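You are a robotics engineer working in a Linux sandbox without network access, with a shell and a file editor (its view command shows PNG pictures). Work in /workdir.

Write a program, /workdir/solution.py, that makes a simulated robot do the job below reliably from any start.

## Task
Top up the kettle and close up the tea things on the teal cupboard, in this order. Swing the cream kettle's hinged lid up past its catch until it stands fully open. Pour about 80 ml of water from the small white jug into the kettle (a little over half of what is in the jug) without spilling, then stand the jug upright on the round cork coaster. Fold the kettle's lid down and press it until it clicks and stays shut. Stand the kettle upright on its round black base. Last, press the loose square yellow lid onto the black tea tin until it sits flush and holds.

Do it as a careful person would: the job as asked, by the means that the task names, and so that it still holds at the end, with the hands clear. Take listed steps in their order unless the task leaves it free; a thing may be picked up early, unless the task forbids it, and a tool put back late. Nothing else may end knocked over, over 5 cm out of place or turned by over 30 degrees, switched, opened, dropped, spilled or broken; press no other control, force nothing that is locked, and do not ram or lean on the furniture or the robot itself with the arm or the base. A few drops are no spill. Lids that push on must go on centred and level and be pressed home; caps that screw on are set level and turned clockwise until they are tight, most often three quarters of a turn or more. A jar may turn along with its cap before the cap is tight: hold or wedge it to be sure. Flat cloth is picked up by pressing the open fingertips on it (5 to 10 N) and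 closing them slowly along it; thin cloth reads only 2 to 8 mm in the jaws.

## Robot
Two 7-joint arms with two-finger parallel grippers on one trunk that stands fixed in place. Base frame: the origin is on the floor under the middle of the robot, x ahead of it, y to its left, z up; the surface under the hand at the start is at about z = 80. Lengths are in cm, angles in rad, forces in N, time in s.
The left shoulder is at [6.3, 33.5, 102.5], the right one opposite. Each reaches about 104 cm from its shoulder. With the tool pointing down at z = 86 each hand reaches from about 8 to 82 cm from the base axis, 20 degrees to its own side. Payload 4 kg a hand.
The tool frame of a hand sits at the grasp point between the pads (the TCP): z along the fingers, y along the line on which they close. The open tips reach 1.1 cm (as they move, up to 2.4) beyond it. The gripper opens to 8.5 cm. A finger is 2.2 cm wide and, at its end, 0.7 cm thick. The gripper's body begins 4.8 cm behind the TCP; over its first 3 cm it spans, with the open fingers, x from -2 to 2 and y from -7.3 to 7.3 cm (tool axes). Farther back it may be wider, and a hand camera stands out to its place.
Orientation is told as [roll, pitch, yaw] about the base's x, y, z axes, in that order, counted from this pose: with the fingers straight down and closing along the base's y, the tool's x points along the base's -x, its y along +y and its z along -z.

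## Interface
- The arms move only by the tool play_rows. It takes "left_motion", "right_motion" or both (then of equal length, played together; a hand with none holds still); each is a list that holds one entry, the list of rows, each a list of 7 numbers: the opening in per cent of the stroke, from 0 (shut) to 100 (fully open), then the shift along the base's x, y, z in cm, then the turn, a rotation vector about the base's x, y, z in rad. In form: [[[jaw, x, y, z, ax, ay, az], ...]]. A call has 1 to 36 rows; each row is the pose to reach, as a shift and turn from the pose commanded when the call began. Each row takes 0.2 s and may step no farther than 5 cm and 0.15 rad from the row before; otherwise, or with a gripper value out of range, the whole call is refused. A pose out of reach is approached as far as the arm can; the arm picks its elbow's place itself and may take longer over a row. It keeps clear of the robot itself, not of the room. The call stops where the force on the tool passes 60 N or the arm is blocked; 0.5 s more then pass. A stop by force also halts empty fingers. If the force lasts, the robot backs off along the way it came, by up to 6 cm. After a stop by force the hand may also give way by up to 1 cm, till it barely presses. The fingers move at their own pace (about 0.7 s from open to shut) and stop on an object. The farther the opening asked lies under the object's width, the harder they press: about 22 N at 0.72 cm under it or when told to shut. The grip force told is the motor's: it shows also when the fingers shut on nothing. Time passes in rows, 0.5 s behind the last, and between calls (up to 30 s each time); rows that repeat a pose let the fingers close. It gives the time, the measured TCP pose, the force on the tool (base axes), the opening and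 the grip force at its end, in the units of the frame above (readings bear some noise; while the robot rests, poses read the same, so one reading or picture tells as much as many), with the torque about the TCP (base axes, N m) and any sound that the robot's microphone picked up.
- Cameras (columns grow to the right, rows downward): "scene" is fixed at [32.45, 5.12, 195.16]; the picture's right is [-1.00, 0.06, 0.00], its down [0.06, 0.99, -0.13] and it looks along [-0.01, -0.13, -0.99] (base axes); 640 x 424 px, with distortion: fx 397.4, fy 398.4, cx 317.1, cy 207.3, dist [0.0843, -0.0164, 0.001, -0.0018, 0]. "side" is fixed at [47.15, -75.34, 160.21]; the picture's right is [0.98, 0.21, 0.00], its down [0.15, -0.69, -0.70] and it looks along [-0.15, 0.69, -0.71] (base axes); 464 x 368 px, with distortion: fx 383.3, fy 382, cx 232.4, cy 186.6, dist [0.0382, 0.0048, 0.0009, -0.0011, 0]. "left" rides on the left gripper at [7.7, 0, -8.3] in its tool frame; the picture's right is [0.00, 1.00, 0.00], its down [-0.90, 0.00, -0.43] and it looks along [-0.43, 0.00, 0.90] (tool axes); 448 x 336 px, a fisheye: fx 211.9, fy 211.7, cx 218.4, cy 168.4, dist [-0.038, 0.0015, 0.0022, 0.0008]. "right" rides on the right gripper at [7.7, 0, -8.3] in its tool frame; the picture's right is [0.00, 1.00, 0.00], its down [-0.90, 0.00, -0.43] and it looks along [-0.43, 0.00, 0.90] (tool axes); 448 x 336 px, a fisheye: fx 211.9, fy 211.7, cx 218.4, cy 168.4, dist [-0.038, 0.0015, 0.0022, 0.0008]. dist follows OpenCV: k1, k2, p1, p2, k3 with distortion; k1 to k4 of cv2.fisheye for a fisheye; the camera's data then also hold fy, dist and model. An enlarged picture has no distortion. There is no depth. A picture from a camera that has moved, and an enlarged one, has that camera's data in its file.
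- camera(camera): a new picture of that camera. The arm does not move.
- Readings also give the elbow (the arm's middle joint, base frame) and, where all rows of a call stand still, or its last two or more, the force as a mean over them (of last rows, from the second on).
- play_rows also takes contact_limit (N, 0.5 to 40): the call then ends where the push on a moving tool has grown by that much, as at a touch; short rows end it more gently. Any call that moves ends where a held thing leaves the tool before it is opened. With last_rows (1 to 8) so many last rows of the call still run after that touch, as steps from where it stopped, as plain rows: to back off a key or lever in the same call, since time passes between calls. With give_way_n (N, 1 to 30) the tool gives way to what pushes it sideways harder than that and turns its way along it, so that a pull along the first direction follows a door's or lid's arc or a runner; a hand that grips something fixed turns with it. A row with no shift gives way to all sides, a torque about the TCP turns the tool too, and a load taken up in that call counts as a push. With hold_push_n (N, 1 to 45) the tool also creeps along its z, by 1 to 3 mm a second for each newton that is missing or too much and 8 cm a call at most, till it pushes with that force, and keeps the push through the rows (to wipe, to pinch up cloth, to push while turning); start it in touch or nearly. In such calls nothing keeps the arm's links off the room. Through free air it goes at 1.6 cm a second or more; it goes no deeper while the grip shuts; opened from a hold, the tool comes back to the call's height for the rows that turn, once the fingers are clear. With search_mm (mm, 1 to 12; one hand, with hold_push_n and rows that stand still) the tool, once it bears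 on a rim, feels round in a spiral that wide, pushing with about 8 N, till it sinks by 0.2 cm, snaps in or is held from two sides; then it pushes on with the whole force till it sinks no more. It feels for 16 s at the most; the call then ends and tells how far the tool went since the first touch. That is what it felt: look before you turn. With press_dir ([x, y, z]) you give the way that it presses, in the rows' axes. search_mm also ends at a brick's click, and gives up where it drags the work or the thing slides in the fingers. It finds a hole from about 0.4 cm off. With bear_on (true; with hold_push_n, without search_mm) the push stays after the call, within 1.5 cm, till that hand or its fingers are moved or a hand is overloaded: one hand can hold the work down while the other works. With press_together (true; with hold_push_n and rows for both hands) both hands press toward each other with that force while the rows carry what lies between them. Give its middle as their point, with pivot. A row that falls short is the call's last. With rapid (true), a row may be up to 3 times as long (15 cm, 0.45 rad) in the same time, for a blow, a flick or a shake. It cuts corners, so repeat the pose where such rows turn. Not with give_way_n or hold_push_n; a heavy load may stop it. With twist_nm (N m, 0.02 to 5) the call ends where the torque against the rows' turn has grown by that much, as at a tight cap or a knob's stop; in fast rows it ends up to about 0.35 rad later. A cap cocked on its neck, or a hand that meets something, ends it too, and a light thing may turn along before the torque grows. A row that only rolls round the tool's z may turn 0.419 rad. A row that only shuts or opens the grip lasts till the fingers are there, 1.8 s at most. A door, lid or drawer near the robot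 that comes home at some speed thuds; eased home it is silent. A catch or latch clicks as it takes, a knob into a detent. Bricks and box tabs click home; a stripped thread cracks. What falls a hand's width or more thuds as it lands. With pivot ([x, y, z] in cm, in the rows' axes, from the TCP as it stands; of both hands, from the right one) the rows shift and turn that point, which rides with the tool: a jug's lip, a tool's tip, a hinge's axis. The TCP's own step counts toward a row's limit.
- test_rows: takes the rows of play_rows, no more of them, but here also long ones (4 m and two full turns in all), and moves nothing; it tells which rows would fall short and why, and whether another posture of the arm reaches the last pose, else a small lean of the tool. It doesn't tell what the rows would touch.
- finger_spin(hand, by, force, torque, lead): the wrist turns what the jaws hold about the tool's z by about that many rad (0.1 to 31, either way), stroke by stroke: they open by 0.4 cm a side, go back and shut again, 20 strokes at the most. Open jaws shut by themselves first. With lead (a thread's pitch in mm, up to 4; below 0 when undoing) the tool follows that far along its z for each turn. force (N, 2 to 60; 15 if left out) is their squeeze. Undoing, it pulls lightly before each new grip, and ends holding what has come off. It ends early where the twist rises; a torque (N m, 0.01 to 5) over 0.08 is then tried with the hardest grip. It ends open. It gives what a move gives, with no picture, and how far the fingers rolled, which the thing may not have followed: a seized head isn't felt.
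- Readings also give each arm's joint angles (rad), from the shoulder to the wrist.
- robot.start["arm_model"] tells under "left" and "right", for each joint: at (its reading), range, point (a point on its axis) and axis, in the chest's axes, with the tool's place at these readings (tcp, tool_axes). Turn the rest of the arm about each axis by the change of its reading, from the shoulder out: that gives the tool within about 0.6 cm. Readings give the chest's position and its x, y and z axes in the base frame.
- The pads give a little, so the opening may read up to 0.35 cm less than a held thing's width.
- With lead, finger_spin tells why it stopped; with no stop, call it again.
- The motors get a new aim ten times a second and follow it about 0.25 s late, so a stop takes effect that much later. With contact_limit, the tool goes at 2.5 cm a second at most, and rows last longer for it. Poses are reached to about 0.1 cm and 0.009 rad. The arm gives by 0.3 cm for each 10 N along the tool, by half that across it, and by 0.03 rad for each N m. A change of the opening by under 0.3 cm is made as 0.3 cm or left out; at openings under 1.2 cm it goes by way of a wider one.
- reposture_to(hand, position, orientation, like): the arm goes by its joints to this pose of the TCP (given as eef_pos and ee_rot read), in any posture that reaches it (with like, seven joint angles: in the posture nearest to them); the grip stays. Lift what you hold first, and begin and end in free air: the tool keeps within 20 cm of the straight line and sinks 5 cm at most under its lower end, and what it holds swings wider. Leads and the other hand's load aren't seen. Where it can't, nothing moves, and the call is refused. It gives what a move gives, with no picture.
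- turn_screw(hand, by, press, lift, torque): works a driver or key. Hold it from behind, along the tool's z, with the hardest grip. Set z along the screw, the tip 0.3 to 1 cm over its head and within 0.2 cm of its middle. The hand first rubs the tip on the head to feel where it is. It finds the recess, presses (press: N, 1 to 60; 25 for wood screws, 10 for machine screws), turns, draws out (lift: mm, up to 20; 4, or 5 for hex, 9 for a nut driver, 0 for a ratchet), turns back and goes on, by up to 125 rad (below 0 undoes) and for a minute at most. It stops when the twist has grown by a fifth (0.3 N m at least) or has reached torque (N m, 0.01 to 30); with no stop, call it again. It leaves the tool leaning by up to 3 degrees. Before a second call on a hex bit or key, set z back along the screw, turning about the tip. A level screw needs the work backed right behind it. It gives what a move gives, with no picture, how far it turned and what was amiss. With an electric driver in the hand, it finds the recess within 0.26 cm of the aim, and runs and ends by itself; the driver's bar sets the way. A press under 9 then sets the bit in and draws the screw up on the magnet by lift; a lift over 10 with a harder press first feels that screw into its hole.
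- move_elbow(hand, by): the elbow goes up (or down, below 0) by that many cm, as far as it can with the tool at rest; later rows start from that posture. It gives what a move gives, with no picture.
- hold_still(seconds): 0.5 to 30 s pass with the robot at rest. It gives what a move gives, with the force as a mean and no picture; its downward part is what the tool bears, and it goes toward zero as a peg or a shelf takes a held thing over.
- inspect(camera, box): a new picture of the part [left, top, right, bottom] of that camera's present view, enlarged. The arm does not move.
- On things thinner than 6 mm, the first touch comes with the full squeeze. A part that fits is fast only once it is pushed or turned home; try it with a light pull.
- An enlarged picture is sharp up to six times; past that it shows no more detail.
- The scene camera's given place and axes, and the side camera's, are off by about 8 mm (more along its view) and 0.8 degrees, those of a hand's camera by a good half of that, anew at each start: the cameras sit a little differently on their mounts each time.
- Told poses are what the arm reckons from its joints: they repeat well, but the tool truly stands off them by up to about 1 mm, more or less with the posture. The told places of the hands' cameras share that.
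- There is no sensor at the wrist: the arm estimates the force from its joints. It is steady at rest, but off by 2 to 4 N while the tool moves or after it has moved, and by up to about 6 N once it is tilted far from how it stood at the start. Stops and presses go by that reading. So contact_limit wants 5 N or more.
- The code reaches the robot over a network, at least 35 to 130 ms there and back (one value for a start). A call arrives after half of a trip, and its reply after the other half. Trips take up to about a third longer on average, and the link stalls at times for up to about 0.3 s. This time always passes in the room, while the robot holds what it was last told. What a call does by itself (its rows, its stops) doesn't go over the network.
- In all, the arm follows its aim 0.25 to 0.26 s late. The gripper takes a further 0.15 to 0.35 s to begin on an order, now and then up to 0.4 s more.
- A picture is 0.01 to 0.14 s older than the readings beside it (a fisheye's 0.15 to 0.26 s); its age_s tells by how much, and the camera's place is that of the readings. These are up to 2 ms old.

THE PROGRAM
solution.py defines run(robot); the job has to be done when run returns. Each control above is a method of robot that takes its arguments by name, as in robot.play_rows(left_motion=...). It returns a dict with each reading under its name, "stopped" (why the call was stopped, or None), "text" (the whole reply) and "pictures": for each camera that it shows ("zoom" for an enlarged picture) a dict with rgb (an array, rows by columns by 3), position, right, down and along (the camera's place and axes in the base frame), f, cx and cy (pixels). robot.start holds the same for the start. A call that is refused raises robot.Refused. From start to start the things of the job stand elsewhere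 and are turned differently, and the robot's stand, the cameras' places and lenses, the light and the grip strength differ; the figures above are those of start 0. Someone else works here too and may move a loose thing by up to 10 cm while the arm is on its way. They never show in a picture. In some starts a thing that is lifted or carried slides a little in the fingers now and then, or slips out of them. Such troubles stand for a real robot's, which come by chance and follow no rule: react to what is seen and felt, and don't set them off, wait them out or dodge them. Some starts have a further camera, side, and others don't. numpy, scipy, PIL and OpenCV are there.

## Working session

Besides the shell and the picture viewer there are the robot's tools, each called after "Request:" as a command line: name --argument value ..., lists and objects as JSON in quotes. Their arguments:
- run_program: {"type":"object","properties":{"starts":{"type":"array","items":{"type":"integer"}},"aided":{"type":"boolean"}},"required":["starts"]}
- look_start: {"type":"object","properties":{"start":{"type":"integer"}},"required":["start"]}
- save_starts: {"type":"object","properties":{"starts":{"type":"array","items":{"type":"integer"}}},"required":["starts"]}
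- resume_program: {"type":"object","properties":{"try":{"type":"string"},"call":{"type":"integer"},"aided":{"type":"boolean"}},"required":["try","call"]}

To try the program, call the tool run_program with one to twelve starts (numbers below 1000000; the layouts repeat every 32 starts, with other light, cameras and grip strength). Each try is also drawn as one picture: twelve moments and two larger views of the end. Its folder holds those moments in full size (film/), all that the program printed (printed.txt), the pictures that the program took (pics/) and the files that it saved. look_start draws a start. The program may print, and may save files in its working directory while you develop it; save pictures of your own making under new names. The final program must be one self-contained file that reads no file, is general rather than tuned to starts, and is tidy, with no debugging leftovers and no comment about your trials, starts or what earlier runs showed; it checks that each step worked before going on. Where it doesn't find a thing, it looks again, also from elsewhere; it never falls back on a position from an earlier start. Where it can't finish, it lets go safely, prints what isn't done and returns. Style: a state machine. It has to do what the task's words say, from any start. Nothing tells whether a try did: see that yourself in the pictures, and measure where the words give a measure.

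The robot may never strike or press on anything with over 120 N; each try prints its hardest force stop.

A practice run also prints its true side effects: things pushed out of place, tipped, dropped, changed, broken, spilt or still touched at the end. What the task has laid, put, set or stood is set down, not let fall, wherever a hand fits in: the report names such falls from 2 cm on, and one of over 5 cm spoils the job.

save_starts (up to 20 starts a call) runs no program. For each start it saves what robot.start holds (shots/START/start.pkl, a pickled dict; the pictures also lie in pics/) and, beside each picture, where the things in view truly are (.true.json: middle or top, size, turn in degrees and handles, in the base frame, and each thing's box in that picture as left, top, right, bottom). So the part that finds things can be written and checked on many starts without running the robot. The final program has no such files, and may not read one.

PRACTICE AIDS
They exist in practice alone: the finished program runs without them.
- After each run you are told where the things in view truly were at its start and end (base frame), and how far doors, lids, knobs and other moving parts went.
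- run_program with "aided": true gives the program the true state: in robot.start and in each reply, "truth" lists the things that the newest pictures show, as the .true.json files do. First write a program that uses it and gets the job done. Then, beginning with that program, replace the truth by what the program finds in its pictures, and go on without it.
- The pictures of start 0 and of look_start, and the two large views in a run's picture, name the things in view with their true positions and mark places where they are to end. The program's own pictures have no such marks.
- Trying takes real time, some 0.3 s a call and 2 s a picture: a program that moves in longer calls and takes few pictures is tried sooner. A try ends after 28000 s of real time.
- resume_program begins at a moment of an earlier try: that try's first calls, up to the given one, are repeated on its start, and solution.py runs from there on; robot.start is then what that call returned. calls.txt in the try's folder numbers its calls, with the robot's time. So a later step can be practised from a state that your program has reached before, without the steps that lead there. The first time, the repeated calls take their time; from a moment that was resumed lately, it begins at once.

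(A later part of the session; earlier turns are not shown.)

Request:
run_program --starts '[370,402,243,244,245,246,247,248,249,250,251,252]'

```text
start 370: the program ran to its end; ended at 475 s after 217 calls; force stops 0; side effects: none; picture: runs/058_start370/film.png
truly, at the start (base frame, cm): kettle lid middle [59.3, -13.8, 99.9], turned to -0.0 degrees (shut 0.0, open 82.0); milk jug middle [40.1, -3.9, 85.0], turned -169.0 degrees; kettle middle [59.0, -11.0, 89.8], turned 96.0 degrees; coaster middle [38.5, 23.1, 80.3], turned 150.0 degrees; electric kettle base top [59.9, -39.0, 81.8], turned 142.0 degrees; tea tin middle [52.8, 37.4, 85.6], turned 3.0 degrees; lid middle [51.0, 27.0, 80.9], turned 0.0 degrees
truly, at the end (base frame, cm): kettle lid middle [62.3, -38.3, 102.6], turned to -0.0 degrees (shut 0.0, open 82.0); milk jug middle [36.8, 23.2, 85.6], turned 177.0 degrees; kettle middle [62.9, -41.5, 92.7], turned -92.0 degrees; coaster middle [38.5, 23.1, 80.3], turned 150.0 degrees; tea tin middle [52.8, 37.3, 85.6], turned 3.0 degrees; lid middle [52.8, 37.3, 90.7], turned 3.0 degrees; kettle switch middle [53.6, -43.9, 84.6], turned to 0.0 degrees (shut 0.0, open 14.0); teaspoon middle [40.0, 37.0, 80.7], turned 10.0 degrees; kettle plug middle [71.8, -46.0, 98.0], turned -90.0 degrees; dial middle [62.0, 38.0, 84.8], turned to 0.0 degrees (shut 0.0, open 355.0); kettle cord middle [65.0, -42.1, 85.0]; teapot middle [44.6, 75.0, 91.9], turned 0.0 degrees; kitchen timer middle [62.0, 38.0, 81.7], turned -90.0 degrees; kettle base middle [63.9, -39.7, 81.4], turned 68.0 degrees
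truly, parts that move: kettle lid turns from 0 (shut) to 82 (open) degrees: -0 at the start, -0 to 82 on the way, -0 at the end; dial turns from 0 (shut) to 355 (open) degrees: 0 at the start, 0 to 0 on the way, 0 at the end; kettle switch turns from 0 (shut) to 14 (open) degrees: -0 at the start, -0 to -0 on the way, 0 at the end; left tea cupboard door turns from 0 (shut) to 108 (open) degrees: 0 at the start, 0 to 0 on the way, 0 at the end
Poured: 83 of 140 ml
The kettle stands 1.2 cm off the middle of its base and leans by 4 deg
It rests on the mains cord, which lies across the base
Done: the kettle's lid clicked shut and the tin's lid snapped home

start 402: the program ran to its end; ended at 649 s after 308 calls; force stops 0; side effects: none; picture: runs/058_start402/film.png
truly, at the start (base frame, cm): kettle lid middle [59.3, -13.8, 99.9], turned to -0.0 degrees (shut 0.0, open 82.0); milk jug middle [40.1, -3.9, 85.0], turned -169.0 degrees; kettle middle [59.0, -11.0, 89.8], turned 96.0 degrees; coaster middle [38.5, 23.1, 80.3], turned 150.0 degrees; electric kettle base top [59.9, -39.0, 81.8], turned 142.0 degrees; tea tin middle [52.8, 37.4, 85.6], turned 3.0 degrees; lid middle [51.0, 27.0, 80.9], turned 0.0 degrees
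truly, at the end (base frame, cm): kettle lid middle [61.8, -41.1, 102.5], turned to -0.0 degrees (shut 0.0, open 82.0); milk jug middle [38.2, 21.6, 85.6], turned -105.0 degrees; kettle middle [62.3, -43.1, 92.2], turned -104.0 degrees; coaster middle [38.5, 23.1, 80.3], turned 150.0 degrees; electric kettle base top [63.8, -41.1, 81.9], turned 142.0 degrees; tea tin middle [53.0, 37.5, 85.6], turned 2.0 degrees; lid middle [53.0, 37.5, 90.7], turned 5.0 degrees; kettle switch middle [53.3, -42.4, 83.6], turned to 0.0 degrees (shut 0.0, open 14.0); teaspoon middle [40.0, 37.0, 80.7], turned 10.0 degrees; kettle plug middle [71.8, -46.0, 98.0], turned -90.0 degrees; dial middle [62.0, 38.0, 84.8], turned to 0.0 degrees (shut 0.0, open 355.0); teapot middle [44.6, 75.0, 91.9], turned 0.0 degrees; kettle cord middle [66.0, -42.0, 84.9]; kitchen timer middle [62.0, 38.0, 81.7], turned -90.0 degrees; kettle base middle [63.8, -41.1, 81.4], turned 52.0 degrees
truly, parts that move: kettle lid turns from 0 (shut) to 82 (open) degrees: -0 at the start, -0 to 82 on the way, -0 at the end; dial turns from 0 (shut) to 355 (open) degrees: 0 at the start, 0 to 0 on the way, 0 at the end; kettle switch turns from 0 (shut) to 14 (open) degrees: -0 at the start, -0 to -0 on the way, 0 at the end; left tea cupboard door turns from 0 (shut) to 108 (open) degrees: 0 at the start, 0 to 0 on the way, 0 at the end
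Poured: 83 of 140 ml
Poured: 83 of 140 ml
check_kettle: the kettle is no longer where it was
move_kettle: found no way to lift the kettle
The kettle stands 1.9 cm off the middle of its base and leans by 8 deg
It rests on the mains cord, which lies across the base
press_lid: the yellow lid has not snapped home
Done: the kettle's lid clicked shut and the tin's lid snapped home

start 243: the program ran to its end; ended at 456 s after 207 calls; force stops 0; side effects: none; picture: runs/058_start243/film.png
truly, at the start (base frame, cm): kettle lid middle [55.8, -12.8, 99.9], turned to -0.0 degrees (shut 0.0, open 82.0); milk jug middle [32.9, 1.4, 85.0], turned -102.0 degrees; kettle middle [53.2, -11.8, 89.8], turned 159.0 degrees; coaster middle [31.3, 24.8, 80.3], turned -96.0 degrees; electric kettle base top [40.2, -36.6, 81.7], turned -58.0 degrees; tea tin middle [56.4, 17.7, 85.6], turned 100.0 degrees; lid middle [46.0, 27.0, 80.9], turned 0.0 degrees
truly, at the end (base frame, cm): kettle lid middle [40.5, -36.7, 101.5], turned to -0.0 degrees (shut 0.0, open 82.0); milk jug middle [29.8, 26.1, 85.6], turned 142.0 degrees; kettle middle [39.9, -39.4, 91.4], turned -102.0 degrees; coaster middle [31.3, 24.8, 80.3], turned -96.0 degrees; electric kettle base top [40.2, -36.6, 81.7], turned -58.0 degrees; tea tin middle [56.4, 17.6, 85.6], turned 100.0 degrees; kettle switch middle [29.9, -39.7, 83.8], turned to 0.0 degrees (shut 0.0, open 14.0); kettle plug middle [66.8, -46.0, 98.0], turned -90.0 degrees; kettle cord middle [56.1, -47.3, 85.9]; kettle base middle [40.2, -36.6, 81.1], turned -148.0 degrees; teaspoon middle [35.0, 37.0, 80.7], turned 10.0 degrees; dial middle [57.0, 38.0, 84.8], turned to 0.0 degrees (shut 0.0, open 355.0); kitchen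 timer middle [57.0, 38.0, 81.7], turned -90.0 degrees; lid middle [56.4, 17.6, 90.7], turned 10.0 degrees; teapot middle [39.6, 75.0, 91.9], turned 0.0 degrees
truly, parts that move: kettle lid turns from 0 (shut) to 82 (open) degrees: -0 at the start, -0 to 82 on the way, -0 at the end; dial turns from 0 (shut) to 355 (open) degrees: 0 at the start, 0 to 0 on the way, 0 at the end; kettle switch turns from 0 (shut) to 14 (open) degrees: -0 at the start, -0 to -0 on the way, 0 at the end; left tea cupboard door turns from 0 (shut) to 108 (open) degrees: 0 at the start, 0 to 0 on the way, 0 at the end
Poured: 81 of 139 ml
The kettle stands 0.4 cm off the middle of its base and leans by 1 deg
Done: the kettle's lid clicked shut and the tin's lid snapped home

start 244: the program ran to its end; ended at 400 s after 180 calls; force stops 0; side effects: none; picture: runs/058_start244/film.png
truly, at the start (base frame, cm): kettle lid middle [52.7, -1.1, 99.9], turned to -0.0 degrees (shut 0.0, open 82.0); milk jug middle [33.5, 1.2, 85.0], turned -45.0 degrees; kettle middle [52.5, 1.7, 89.8], turned 95.0 degrees; coaster middle [35.0, 18.9, 80.3], turned 46.0 degrees; electric kettle base top [52.4, -30.6, 81.7], turned 62.0 degrees; tea tin middle [61.5, 25.5, 85.6], turned -10.0 degrees; lid middle [46.0, 32.0, 80.9], turned 0.0 degrees
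truly, at the end (base frame, cm): kettle lid middle [52.5, -30.9, 101.5], turned to -0.0 degrees (shut 0.0, open 82.0); milk jug middle [33.1, 18.9, 85.6], turned 180.0 degrees; kettle middle [52.3, -28.1, 91.4], turned 95.0 degrees; coaster middle [35.0, 18.9, 80.3], turned 46.0 degrees; electric kettle base top [52.3, -30.7, 81.7], turned 63.0 degrees; tea tin middle [61.5, 25.5, 85.6], turned -10.0 degrees; kettle plug middle [66.8, -41.0, 98.0], turned -90.0 degrees; teaspoon middle [35.0, 42.0, 80.7], turned 10.0 degrees; dial middle [57.0, 43.0, 84.8], turned to 0.0 degrees (shut 0.0, open 355.0); lid middle [61.5, 25.5, 90.7], turned -100.0 degrees; kitchen timer middle [57.0, 43.0, 81.7], turned -90.0 degrees; kettle base middle [52.3, -30.7, 81.1], turned -27.0 degrees; kettle cord middle [63.0, -31.5, 85.3]; kettle switch middle [61.7, -24.9, 83.8], turned to 0.0 degrees (shut 0.0, open 14.0)
truly, parts that move: kettle lid turns from 0 (shut) to 82 (open) degrees: -0 at the start, -0 to 82 on the way, -0 at the end; dial turns from 0 (shut) to 355 (open) degrees: 0 at the start, 0 to 0 on the way, 0 at the end; kettle switch turns from 0 (shut) to 14 (open) degrees: -0 at the start, -0 to -0 on the way, 0 at the end; left tea cupboard door turns from 0 (shut) to 108 (open) degrees: 0 at the start, 0 to 0 on the way, 0 at the end
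Poured: 82 of 140 ml
The kettle stands 0.5 cm off the middle of its base and leans by 1 deg
Done: the kettle's lid clicked shut and the tin's lid snapped home

start 245: the program ran to its end; ended at 435 s after 192 calls; force stops 0; side effects: none; picture: runs/058_start245/film.png
truly, at the start (base frame, cm): kettle lid middle [53.9, -7.1, 99.9], turned to -0.0 degrees (shut 0.0, open 82.0); milk jug middle [35.8, -12.7, 85.0], turned 102.0 degrees; kettle middle [56.4, -5.8, 89.8], turned 28.0 degrees; coaster middle [33.6, 20.0, 80.3], turned 159.0 degrees; electric kettle base top [54.7, -42.3, 81.7], turned 94.0 degrees; tea tin middle [60.0, 27.9, 85.6], turned 77.0 degrees; lid middle [46.0, 27.0, 80.9], turned 0.0 degrees
truly, at the end (base frame, cm): kettle lid middle [55.0, -42.7, 101.5], turned to -0.0 degrees (shut 0.0, open 82.0); milk jug middle [31.9, 19.8, 85.6], turned -170.0 degrees; kettle middle [54.7, -45.5, 91.4], turned -93.0 degrees; coaster middle [33.6, 20.0, 80.3], turned 159.0 degrees; electric kettle base top [54.7, -42.3, 81.7], turned 95.0 degrees; tea tin middle [60.0, 27.8, 85.6], turned 77.0 degrees; kettle switch middle [45.0, -47.4, 83.8], turned to 0.0 degrees (shut 0.0, open 14.0); kettle plug middle [66.8, -46.0, 98.0], turned -90.0 degrees; teaspoon middle [35.0, 37.0, 80.7], turned 10.0 degrees; lid middle [60.0, 27.8, 90.7], turned -13.0 degrees; dial middle [57.0, 38.0, 84.8], turned to 0.0 degrees (shut 0.0, open 355.0); kettle cord middle [61.3, -37.6, 85.7]; kettle base middle [54.7, -42.3, 81.1], turned 5.0 degrees; kitchen timer middle [57.0, 38.0, 81.7], turned -90.0 degrees; teapot middle [39.6, 75.0, 91.9], turned 0.0 degrees
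truly, parts that move: kettle lid turns from 0 (shut) to 82 (open) degrees: -0 at the start, -0 to 82 on the way, -0 at the end; dial turns from 0 (shut) to 355 (open) degrees: 0 at the start, 0 to 0 on the way, 0 at the end; kettle switch turns from 0 (shut) to 14 (open) degrees: -0 at the start, -0 to -0 on the way, 0 at the end; right tea cupboard door turns from 0 (shut) to 108 (open) degrees: 0 at the start, 0 to 0 on the way, 0 at the end; left tea cupboard door turns from 0 (shut) to 108 (open) degrees: 0 at the start, 0 to 0 on the way, 0 at the end
Poured: 79 of 139 ml
The kettle stands 0.3 cm off the middle of its base and leans by 0 deg
Done: the kettle's lid clicked shut and the tin's lid snapped home

start 246: the program ran to its end; ended at 513 s after 197 calls; force stops 0; side effects: none; picture: runs/058_start246/film.png
truly, at the start (base frame, cm): kettle lid middle [58.7, -2.5, 99.9], turned to -0.0 degrees (shut 0.0, open 82.0); milk jug middle [32.9, -6.8, 85.0], turned 99.0 degrees; kettle middle [57.5, 0.0, 89.8], turned 117.0 degrees; coaster middle [31.4, 23.1, 80.3], turned -177.0 degrees; electric kettle base top [52.0, -29.6, 81.7], turned 56.0 degrees; tea tin middle [59.9, 20.6, 85.6], turned 97.0 degrees
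truly, at the end (base frame, cm): kettle lid middle [45.2, 5.1, 99.9], turned to -0.0 degrees (shut 0.0, open 82.0); milk jug middle [30.5, 12.8, 85.0], turned 149.0 degrees; kettle middle [45.6, 2.3, 89.8], turned -81.0 degrees; coaster middle [31.4, 23.1, 80.3], turned -177.0 degrees; electric kettle base top [52.0, -29.6, 81.7], turned 56.0 degrees; tea tin middle [59.9, 20.6, 85.6], turned 97.0 degrees; kettle plug middle [66.8, -41.0, 98.0], turned -90.0 degrees; teaspoon middle [35.0, 42.0, 80.7], turned 10.0 degrees; dial middle [57.0, 43.0, 84.8], turned to 0.0 degrees (shut 0.0, open 355.0); lid middle [46.0, 32.0, 80.9], turned 0.0 degrees; kitchen timer middle [57.0, 43.0, 81.7], turned -90.0 degrees; kettle base middle [52.0, -29.6, 81.1], turned -34.0 degrees; kettle cord middle [62.6, -31.0, 86.0]
truly, parts that move: kettle lid turns from 0 (shut) to 82 (open) degrees: -0 at the start, -0 to -0 on the way, -0 at the end; dial turns from 0 (shut) to 355 (open) degrees: 0 at the start, 0 to 0 on the way, 0 at the end; kettle switch turns from 0 (shut) to 14 (open) degrees: -0 at the start, -0 to -0 on the way, 0 at the end
arrange: the jug is no longer where it was
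open_lid: the kettle is no longer where it was
open_lid: the fingers did not close on the kettle as they should
open_lid: the thing slipped out of the fingers
arrange: the jug is no longer where it was
Not done: opening the kettle and pouring the water; standing the jug on the coaster; shutting the kettle; standing the kettle on its base; pressing the lid onto the tin; the last check

start 247: the program ran to its end; ended at 422 s after 178 calls; force stops 0; side effects: none; picture: runs/058_start247/film.png
truly, at the start (base frame, cm): kettle lid middle [46.3, -14.9, 99.9], turned to -0.0 degrees (shut 0.0, open 82.0); milk jug middle [40.1, 0.8, 85.0], turned -11.0 degrees; kettle middle [49.1, -15.0, 89.8], turned 0.0 degrees; coaster middle [34.6, 18.4, 80.3], turned -79.0 degrees; electric kettle base top [37.7, -38.7, 81.7], turned -2.0 degrees; tea tin middle [54.7, 8.6, 85.6], turned 174.0 degrees; lid middle [46.0, 22.0, 80.9], turned 0.0 degrees; kettle switch middle [51.5, -24.7, 82.2], turned to -0.0 degrees (shut 0.0, open 14.0); kettle base middle [37.7, -38.7, 81.1], turned -92.0 degrees; teaspoon middle [35.0, 32.0, 80.7], turned 10.0 degrees
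truly, at the end (base frame, cm): kettle lid middle [38.0, -38.7, 101.5], turned to -0.0 degrees (shut 0.0, open 82.0); milk jug middle [36.3, 17.7, 85.6], turned -25.0 degrees; kettle middle [37.5, -41.4, 91.4], turned -99.0 degrees; coaster middle [34.6, 18.4, 80.3], turned -79.0 degrees; electric kettle base top [37.7, -38.7, 81.7], turned -2.0 degrees; tea tin middle [54.8, 8.5, 85.6], turned 174.0 degrees; kettle switch middle [27.6, -42.3, 83.8], turned to 0.0 degrees (shut 0.0, open 14.0); kettle plug middle [66.8, -51.0, 98.0], turned -90.0 degrees; kettle base middle [37.7, -38.7, 81.1], turned -92.0 degrees; kettle cord middle [57.4, -45.8, 85.6]; teaspoon middle [35.0, 32.0, 80.7], turned 10.0 degrees; teapot middle [39.6, 70.0, 91.9], turned 0.0 degrees; dial middle [57.0, 33.0, 84.8], turned to 0.0 degrees (shut 0.0, open 355.0); kitchen timer middle [57.0, 33.0, 81.7], turned -90.0 degrees; lid middle [54.8, 8.5, 90.7], turned -6.0 degrees
truly, parts that move: kettle lid turns from 0 (shut) to 82 (open) degrees: -0 at the start, -0 to 82 on the way, -0 at the end; kettle switch turns from 0 (shut) to 14 (open) degrees: -0 at the start, -0 to -0 on the way, 0 at the end; dial turns from 0 (shut) to 355 (open) degrees: 0 at the start, 0 to 0 on the way, 0 at the end; left tea cupboard door turns from 0 (shut) to 108 (open) degrees: 0 at the start, 0 to 0 on the way, 0 at the end
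Poured: 83 of 140 ml
The kettle stands 0.4 cm off the middle of its base and leans by 0 deg
Done: the kettle's lid clicked shut and the tin's lid snapped home

start 248: the program ran to its end; ended at 401 s after 177 calls; force stops 0; side effects: none; picture: runs/058_start248/film.png
truly, at the start (base frame, cm): kettle lid middle [49.5, -6.6, 99.9], turned to -0.0 degrees (shut 0.0, open 82.0); milk jug middle [42.3, 14.2, 85.0], turned 100.0 degrees; kettle middle [52.0, -5.4, 89.8], turned 27.0 degrees; coaster middle [33.1, 30.5, 80.3], turned -57.0 degrees; electric kettle base top [51.7, -35.2, 81.7], turned -106.0 degrees; tea tin middle [62.3, 26.4, 85.6], turned -109.0 degrees; lid middle [46.0, 32.0, 80.9], turned 0.0 degrees
truly, at the end (base frame, cm): kettle lid middle [52.0, -35.1, 101.5], turned to -0.0 degrees (shut 0.0, open 82.0); milk jug middle [31.7, 31.6, 85.6], turned 147.0 degrees; kettle middle [51.5, -37.9, 91.4], turned -99.0 degrees; coaster middle [33.1, 30.5, 80.3], turned -57.0 degrees; electric kettle base top [51.7, -35.2, 81.7], turned -106.0 degrees; tea tin middle [62.4, 26.4, 85.6], turned -109.0 degrees; kettle switch middle [41.6, -38.7, 83.8], turned to 0.0 degrees (shut 0.0, open 14.0); kettle plug middle [66.8, -41.0, 98.0], turned -90.0 degrees; kettle cord middle [56.5, -44.9, 87.3]; teaspoon middle [35.0, 42.0, 80.7], turned 10.0 degrees; dial middle [57.0, 43.0, 84.8], turned to 0.0 degrees (shut 0.0, open 355.0); lid middle [62.4, 26.4, 90.7], turned 71.0 degrees; kettle base middle [51.7, -35.2, 81.1], turned 164.0 degrees; kitchen timer middle [57.0, 43.0, 81.7], turned -90.0 degrees
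truly, parts that move: kettle lid turns from 0 (shut) to 82 (open) degrees: -0 at the start, -0 to 82 on the way, -0 at the end; dial turns from 0 (shut) to 355 (open) degrees: 0 at the start, 0 to 0 on the way, 0 at the end; kettle switch turns from 0 (shut) to 14 (open) degrees: -0 at the start, -0 to -0 on the way, 0 at the end; left tea cupboard door turns from 0 (shut) to 108 (open) degrees: 0 at the start, 0 to 0 on the way, 0 at the end
Poured: 83 of 141 ml
The kettle stands 0.4 cm off the middle of its base and leans by 0 deg
Done: the kettle's lid clicked shut and the tin's lid snapped home

start 249: the program ran to its end; ended at 339 s after 141 calls; force stops 4, the hardest at 69 N; side effects: electric kettle is still touched; electric kettle lid is still touched; picture: runs/058_start249/film.png
truly, at the start (base frame, cm): kettle lid middle [54.3, -8.5, 99.9], turned to -0.0 degrees (shut 0.0, open 82.0); milk jug middle [33.2, 10.4, 85.0], turned 173.0 degrees; kettle middle [57.1, -8.5, 89.8], turned 2.0 degrees; coaster middle [31.5, 25.4, 80.3], turned -30.0 degrees; electric kettle base top [52.0, -34.6, 81.7], turned 63.0 degrees; tea tin middle [62.4, 18.4, 85.6], turned -108.0 degrees; lid middle [46.0, 27.0, 80.9], turned 0.0 degrees; teaspoon middle [35.0, 37.0, 80.7], turned 10.0 degrees
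truly, at the end (base frame, cm): kettle lid middle [46.7, -8.3, 101.2], turned to -0.0 degrees (shut 0.0, open 82.0); milk jug middle [33.3, 25.2, 85.6], turned -12.0 degrees; kettle middle [53.9, -8.9, 93.5], turned 0.0 degrees; coaster middle [31.5, 25.4, 80.3], turned -30.0 degrees; electric kettle base top [52.0, -34.6, 81.7], turned 63.0 degrees; tea tin middle [62.4, 18.4, 85.6], turned -108.0 degrees; kettle switch middle [59.2, -18.9, 88.3], turned to -0.0 degrees (shut 0.0, open 14.0); kettle cord middle [61.9, -35.7, 86.4]; kettle base middle [52.0, -34.6, 81.1], turned -27.0 degrees; teaspoon middle [35.0, 37.0, 80.7], turned 10.0 degrees; dial middle [57.0, 38.0, 84.8], turned to 0.0 degrees (shut 0.0, open 355.0); lid middle [46.0, 27.0, 80.9], turned 0.0 degrees; kitchen timer middle [57.0, 38.0, 81.7], turned -90.0 degrees; kettle plug middle [66.8, -46.0, 98.0], turned -90.0 degrees; teapot middle [39.6, 75.0, 91.9], turned 0.0 degrees
truly, parts that move: kettle lid turns from 0 (shut) to 82 (open) degrees: -0 at the start, -0 to 82 on the way, -0 at the end; dial turns from 0 (shut) to 355 (open) degrees: 0 at the start, 0 to 0 on the way, 0 at the end; kettle switch turns from 0 (shut) to 14 (open) degrees: 0 at the start, 0 to 0 on the way, -0 at the end; left tea cupboard door turns from 0 (shut) to 108 (open) degrees: 0 at the start, 0 to 0 on the way, 0 at the end
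Poured: 81 of 139 ml
move_kettle: the kettle has slid in the fingers
recover: the right hand did not get where it should (it fell short)
recover: the right hand did not get where it should (stopped in row 6 (right hand): the force on the tool passed its limit at 65 N (the readings are from after the stop); the commanded pose is now the measured one)
recover: the right hand did not get where it should (stopped in row 23 (right hand): the force on the tool passed its limit at 62 N (the readings are from after the stop); the commanded pose is now the measured one)
recover: the right hand did not get where it should (it fell short)
recover: the right hand did not get where it should (stopped in row 5 (right hand): the force on the tool passed its limit at 69 N (the readings are from after the stop); the commanded pose is now the measured one)
recover: the right hand did not get where it should (it fell short)
recover: the right hand did not get where it should (stopped in row 5 (right hand): the force on the tool passed its limit at 63 N (the readings are from after the stop); the commanded pose is now the measured one)
Not done: standing the kettle on its base; pressing the lid onto the tin; the last check

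start 250: the program ran to its end; ended at 416 s after 182 calls; force stops 0; side effects: none; picture: runs/058_start250/film.png
truly, at the start (base frame, cm): kettle lid middle [46.3, -9.9, 99.9], turned to -0.0 degrees (shut 0.0, open 82.0); milk jug middle [43.3, 7.2, 85.0], turned -150.0 degrees; kettle middle [49.1, -10.0, 89.8], turned 0.0 degrees; coaster middle [33.9, 24.0, 80.3], turned 82.0 degrees; electric kettle base top [42.7, -29.8, 81.7], turned -89.0 degrees; tea tin middle [57.9, 8.2, 85.6], turned -86.0 degrees; kettle switch middle [51.5, -19.7, 82.2], turned to -0.0 degrees (shut 0.0, open 14.0); lid middle [46.0, 27.0, 80.9], turned 0.0 degrees; kettle base middle [42.7, -29.8, 81.1], turned -179.0 degrees
truly, at the end (base frame, cm): kettle lid middle [42.9, -29.7, 101.5], turned to -0.0 degrees (shut 0.0, open 82.0); milk jug middle [35.8, 23.7, 85.6], turned -6.0 degrees; kettle middle [42.2, -32.4, 91.4], turned -103.0 degrees; coaster middle [33.9, 24.0, 80.3], turned 82.0 degrees; electric kettle base top [42.7, -29.8, 81.7], turned -89.0 degrees; tea tin middle [57.9, 8.2, 85.6], turned -86.0 degrees; kettle plug middle [66.8, -46.0, 98.0], turned -90.0 degrees; kettle cord middle [54.6, -43.2, 86.6]; kettle switch middle [32.3, -32.6, 83.8], turned to 0.0 degrees (shut 0.0, open 14.0); teaspoon middle [35.0, 37.0, 80.7], turned 10.0 degrees; dial middle [57.0, 38.0, 84.8], turned to 0.0 degrees (shut 0.0, open 355.0); kettle base middle [42.7, -29.8, 81.1], turned -179.0 degrees; kitchen timer middle [57.0, 38.0, 81.7], turned -90.0 degrees; teapot middle [39.6, 75.0, 91.9], turned 0.0 degrees
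truly, parts that move: kettle lid turns from 0 (shut) to 82 (open) degrees: -0 at the start, -0 to 82 on the way, -0 at the end; kettle switch turns from 0 (shut) to 14 (open) degrees: -0 at the start, -0 to -0 on the way, 0 at the end; dial turns from 0 (shut) to 355 (open) degrees: 0 at the start, 0 to 0 on the way, 0 at the end; left tea cupboard door turns from 0 (shut) to 108 (open) degrees: 0 at the start, 0 to 0 on the way, 0 at the end
Poured: 81 of 139 ml
The kettle stands 0.5 cm off the middle of its base and leans by 1 deg
Done: the kettle's lid clicked shut and the tin's lid snapped home

start 251: the program ran to its end; ended at 392 s after 172 calls; force stops 0; side effects: none; picture: runs/058_start251/film.png
truly, at the start (base frame, cm): kettle lid middle [45.2, -3.3, 99.9], turned to -0.0 degrees (shut 0.0, open 82.0); milk jug middle [38.3, 13.5, 85.0], turned 149.0 degrees; kettle middle [42.4, -3.5, 89.8], turned -175.0 degrees; coaster middle [31.6, 28.5, 80.3], turned -90.0 degrees; electric kettle base top [51.9, -29.6, 81.7], turned -90.0 degrees; tea tin middle [57.9, 17.6, 85.6], turned 101.0 degrees; kettle switch middle [39.2, 6.0, 82.2], turned to -0.0 degrees (shut 0.0, open 14.0)
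truly, at the end (base frame, cm): kettle lid middle [51.9, -30.1, 101.5], turned to -0.0 degrees (shut 0.0, open 82.0); milk jug middle [30.4, 30.0, 85.6], turned 125.0 degrees; kettle middle [50.7, -32.6, 91.4], turned -114.0 degrees; coaster middle [31.6, 28.5, 80.3], turned -90.0 degrees; electric kettle base top [51.9, -29.6, 81.7], turned -90.0 degrees; tea tin middle [58.0, 17.6, 85.6], turned 102.0 degrees; kettle plug middle [66.8, -41.0, 98.0], turned -90.0 degrees; kettle switch middle [40.9, -30.9, 83.8], turned to 0.0 degrees (shut 0.0, open 14.0); teaspoon middle [35.0, 42.0, 80.7], turned 10.0 degrees; kettle cord middle [58.2, -43.7, 86.4]; dial middle [57.0, 43.0, 84.8], turned to 0.0 degrees (shut 0.0, open 355.0); kitchen timer middle [57.0, 43.0, 81.7], turned -90.0 degrees; kettle base middle [51.9, -29.6, 81.1], turned 180.0 degrees; lid middle [58.0, 17.6, 90.7], turned 12.0 degrees
truly, parts that move: kettle lid turns from 0 (shut) to 82 (open) degrees: -0 at the start, -0 to 82 on the way, -0 at the end; kettle switch turns from 0 (shut) to 14 (open) degrees: -0 at the start, -0 to -0 on the way, 0 at the end; dial turns from 0 (shut) to 355 (open) degrees: 0 at the start, 0 to 0 on the way, 0 at the end; left tea cupboard door turns from 0 (shut) to 108 (open) degrees: 0 at the start, 0 to 0 on the way, 0 at the end
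Poured: 81 of 140 ml
The kettle stands 0.3 cm off the middle of its base and leans by 0 deg
Done: the kettle's lid clicked shut and the tin's lid snapped home

start 252: the program ran to its end; ended at 428 s after 185 calls; force stops 0; side effects: none; picture: runs/058_start252/film.png
truly, at the start (base frame, cm): kettle lid middle [51.6, -24.0, 99.9], turned to -0.0 degrees (shut 0.0, open 82.0); milk jug middle [36.9, -5.2, 85.0], turned 16.0 degrees; kettle middle [54.4, -23.4, 89.8], turned 13.0 degrees; coaster middle [33.2, 20.2, 80.3], turned 35.0 degrees; electric kettle base top [46.2, -45.8, 81.7], turned 10.0 degrees; tea tin middle [52.0, 9.9, 85.6], turned -25.0 degrees; lid middle [46.0, 22.0, 80.9], turned 0.0 degrees; kettle plug middle [66.8, -51.0, 98.0], turned -90.0 degrees; kettle switch middle [58.8, -32.3, 82.2], turned to -0.0 degrees (shut 0.0, open 14.0); kettle base middle [46.2, -45.8, 81.1], turned -80.0 degrees
truly, at the end (base frame, cm): kettle lid middle [46.5, -46.2, 101.5], turned to -0.0 degrees (shut 0.0, open 82.0); milk jug middle [34.8, 19.1, 85.6], turned -35.0 degrees; kettle middle [46.1, -48.9, 91.4], turned -97.0 degrees; coaster middle [33.2, 20.2, 80.3], turned 35.0 degrees; electric kettle base top [46.2, -45.8, 81.7], turned 10.0 degrees; tea tin middle [52.0, 9.8, 85.6], turned -25.0 degrees; kettle switch middle [36.2, -50.2, 83.8], turned to 0.0 degrees (shut 0.0, open 14.0); kettle plug middle [66.8, -51.0, 98.0], turned -90.0 degrees; kettle base middle [46.2, -45.8, 81.1], turned -80.0 degrees; teaspoon middle [35.0, 32.0, 80.7], turned 10.0 degrees; teapot middle [39.6, 70.0, 91.9], turned 0.0 degrees; dial middle [57.0, 33.0, 84.8], turned to 0.0 degrees (shut 0.0, open 355.0); kitchen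 timer middle [57.0, 33.0, 81.7], turned -90.0 degrees; kettle cord middle [62.8, -50.2, 84.4]; lid middle [52.0, 9.8, 90.7], turned -26.0 degrees
truly, parts that move: kettle lid turns from 0 (shut) to 82 (open) degrees: -0 at the start, -0 to 82 on the way, -0 at the end; kettle switch turns from 0 (shut) to 14 (open) degrees: -0 at the start, -0 to -0 on the way, 0 at the end; dial turns from 0 (shut) to 355 (open) degrees: 0 at the start, 0 to 0 on the way, 0 at the end; right tea cupboard door turns from 0 (shut) to 108 (open) degrees: 0 at the start, 0 to 0 on the way, 0 at the end; left tea cupboard door turns from 0 (shut) to 108 (open) degrees: 0 at the start, 0 to 0 on the way, 0 at the end
survey: the right hand did not get where it should (it fell short)
Poured: 81 of 140 ml
The kettle stands 0.4 cm off the middle of its base and leans by 0 deg
Done: the kettle's lid clicked shut and the tin's lid snapped home
```

```bash
cd /workdir; cut -c1-170 runs/058_start246/calls.txt | awk '{print}' | sed -n 1,200p | cut -c1-110; ls runs/058_start246/pics/*.png | xargs -n1 basename | tr '\n' ' '
```

```text
1 5.0 s play_rows
2 9.0 s play_rows
3 11.3 s reposture_to
4 12.6 s play_rows
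5 12.7 s inspect
6 12.9 s inspect
7 18.4 s play_rows
8 22.4 s play_rows
9 23.8 s reposture_to
10 25.0 s play_rows
11 25.2 s inspect
12 25.3 s inspect
13 28.5 s play_rows
14 28.7 s camera
15 31.9 s play_rows
16 33.2 s play_rows
17 33.3 s camera
18 36.5 s play_rows
19 36.6 s camera
20 39.8 s play_rows
21 41.0 s play_rows
22 41.2 s camera
23 59.8 s play_rows
24 60.0 s inspect
25 63.4 s play_rows
26 63.5 s inspect
27 67.3 s play_rows
28 68.8 s reposture_to
29 70.1 s play_rows
30 84.3 s play_rows
31 84.4 s inspect
32 85.9 s play_rows
33 90.5 s play_rows
34 93.0 s play_rows
35 100.6 s play_rows
36 104.9 s play_rows
37 107.1 s play_rows
38 109.4 s play_rows
39 112.7 s play_rows
40 112.8 s inspect
41 116.2 s play_rows
42 116.3 s inspect
43 119.8 s play_rows
44 122.7 s reposture_to
45 124.0 s play_rows
46 136.6 s play_rows
47 136.9 s inspect
48 138.6 s play_rows
49 140.8 s play_rows
50 145.1 s play_rows
51 146.3 s play_rows
52 147.6 s play_rows
53 148.8 s play_rows
54 152.0 s play_rows
55 152.2 s camera
56 155.5 s play_rows
57 156.8 s reposture_to
58 158.1 s play_rows
59 158.2 s camera
60 161.4 s play_rows
61 161.5 s camera
62 164.8 s play_rows
63 166.1 s play_rows
64 166.2 s camera
65 186.7 s play_rows
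66 186.8 s inspect
67 190.2 s play_rows
68 190.3 s inspect
69 194.1 s play_rows
70 195.2 s reposture_to
71 196.4 s play_rows
72 209.9 s play_rows
73 210.0 s inspect
74 211.5 s play_rows
75 216.1 s play_rows
76 218.4 s play_rows
77 220.4 s play_rows
78 220.6 s inspect
79 220.9 s test_rows
80 225.6 s play_rows
81 225.7 s inspect
82 228.3 s play_rows
83 230.6 s play_rows
84 233.2 s play_rows
85 235.8 s play_rows
86 235.9 s inspect
87 239.2 s play_rows
88 239.3 s inspect
89 243.9 s play_rows
90 245.1 s play_rows
91 247.7 s test_rows
92 251.8 s play_rows
93 251.9 s inspect
94 254.2 s play_rows
95 256.5 s play_rows
96 261.8 s play_rows
97 263.4 s reposture_to
98 265.0 s play_rows
99 266.3 s play_rows
100 267.5 s play_rows
101 270.7 s play_rows
102 270.8 s camera
103 274.1 s play_rows
104 275.3 s play_rows
105 275.5 s camera
106 278.6 s play_rows
107 278.8 s camera
108 282.0 s play_rows
109 283.6 s reposture_to
110 284.8 s play_rows
111 285.0 s camera
112 306.1 s play_rows
113 306.2 s inspect
114 309.3 s play_rows
115 309.4 s inspect
116 314.0 s play_rows
117 315.2 s play_rows
118 318.1 s test_rows
119 322.2 s play_rows
120 322.3 s inspect
121 323.8 s play_rows
122 326.9 s play_rows
123 329.1 s play_rows
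124 331.1 s play_rows
125 333.4 s play_rows
126 337.9 s play_rows
127 339.9 s play_rows
128 341.2 s play_rows
129 342.4 s play_rows
130 345.6 s play_rows
131 345.7 s camera
132 349.0 s play_rows
133 350.6 s reposture_to
134 352.0 s play_rows
135 352.1 s camera
136 355.2 s play_rows
137 355.4 s camera
138 358.6 s play_rows
139 359.9 s play_rows
140 360.0 s camera
141 379.0 s play_rows
142 379.1 s inspect
143 382.4 s play_rows
144 382.6 s inspect
145 385.9 s play_rows
146 387.4 s reposture_to
147 388.7 s play_rows
148 391.3 s test_rows
149 395.3 s play_rows
150 395.5 s inspect
151 397.0 s play_rows
152 400.0 s play_rows
153 401.8 s play_rows
154 403.9 s play_rows
155 406.1 s play_rows
156 410.6 s play_rows
157 412.6 s play_rows
158 413.9 s play_rows
159 415.1 s play_rows
160 418.5 s play_rows
161 418.6 s camera
162 421.9 s play_rows
163 423.3 s reposture_to
164 424.5 s play_rows
165 424.7 s camera
166 427.8 s play_rows
167 427.9 s camera
168 431.2 s play_rows
169 432.7 s reposture_to
170 433.9 s play_rows
171 434.1 s camera
172 453.9 s play_rows
173 454.0 s inspect
174 457.2 s play_rows
175 457.3 s inspect
176 461.9 s play_rows
177 463.1 s play_rows
178 475.6 s play_rows
179 479.6 s play_rows
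180 479.8 s inspect
181 481.5 s play_rows
182 483.8 s play_rows
183 489.2 s play_rows
184 492.9 s play_rows
185 494.1 s play_rows
186 495.4 s play_rows
187 496.6 s play_rows
188 500.0 s play_rows
189 500.1 s camera
190 503.4 s play_rows
191 504.6 s play_rows
192 504.7 s camera
193 507.9 s play_rows
194 508.0 s camera
195 511.3 s play_rows
196 512.5 s play_rows
197 512.7 s camera
000_left.png 000_right.png 000_scene.png 000_side.png 006_zoom.png 007_zoom.png 014_zoom.png 015_zoom.png 017_left.png 021_left.png 023_right.png 027_right.png 030_zoom.png 032_zoom.png 039_zoom.png 051_zoom.png 054_zoom.png 061_zoom.png 070_left.png 075_left.png 077_right.png 081_right.png 084_zoom.png 086_zoom.png 092_zoom.png 097_zoom.png 101_zoom.png 106_zoom.png 109_zoom.png 115_zoom.png 125_left.png 128_left.png 130_right.png 135_right.png 138_zoom.png 140_zoom.png 145_zoom.png 158_left.png 162_left.png 164_right.png 168_right.png 171_zoom.png 173_zoom.png 179_zoom.png 191_left.png 196_left.png 198_right.png 202_right.png 205_zoom.png 207_zoom.png 213_zoom.png 222_left.png 225_left.png 228_right.png 231_right.png 
```

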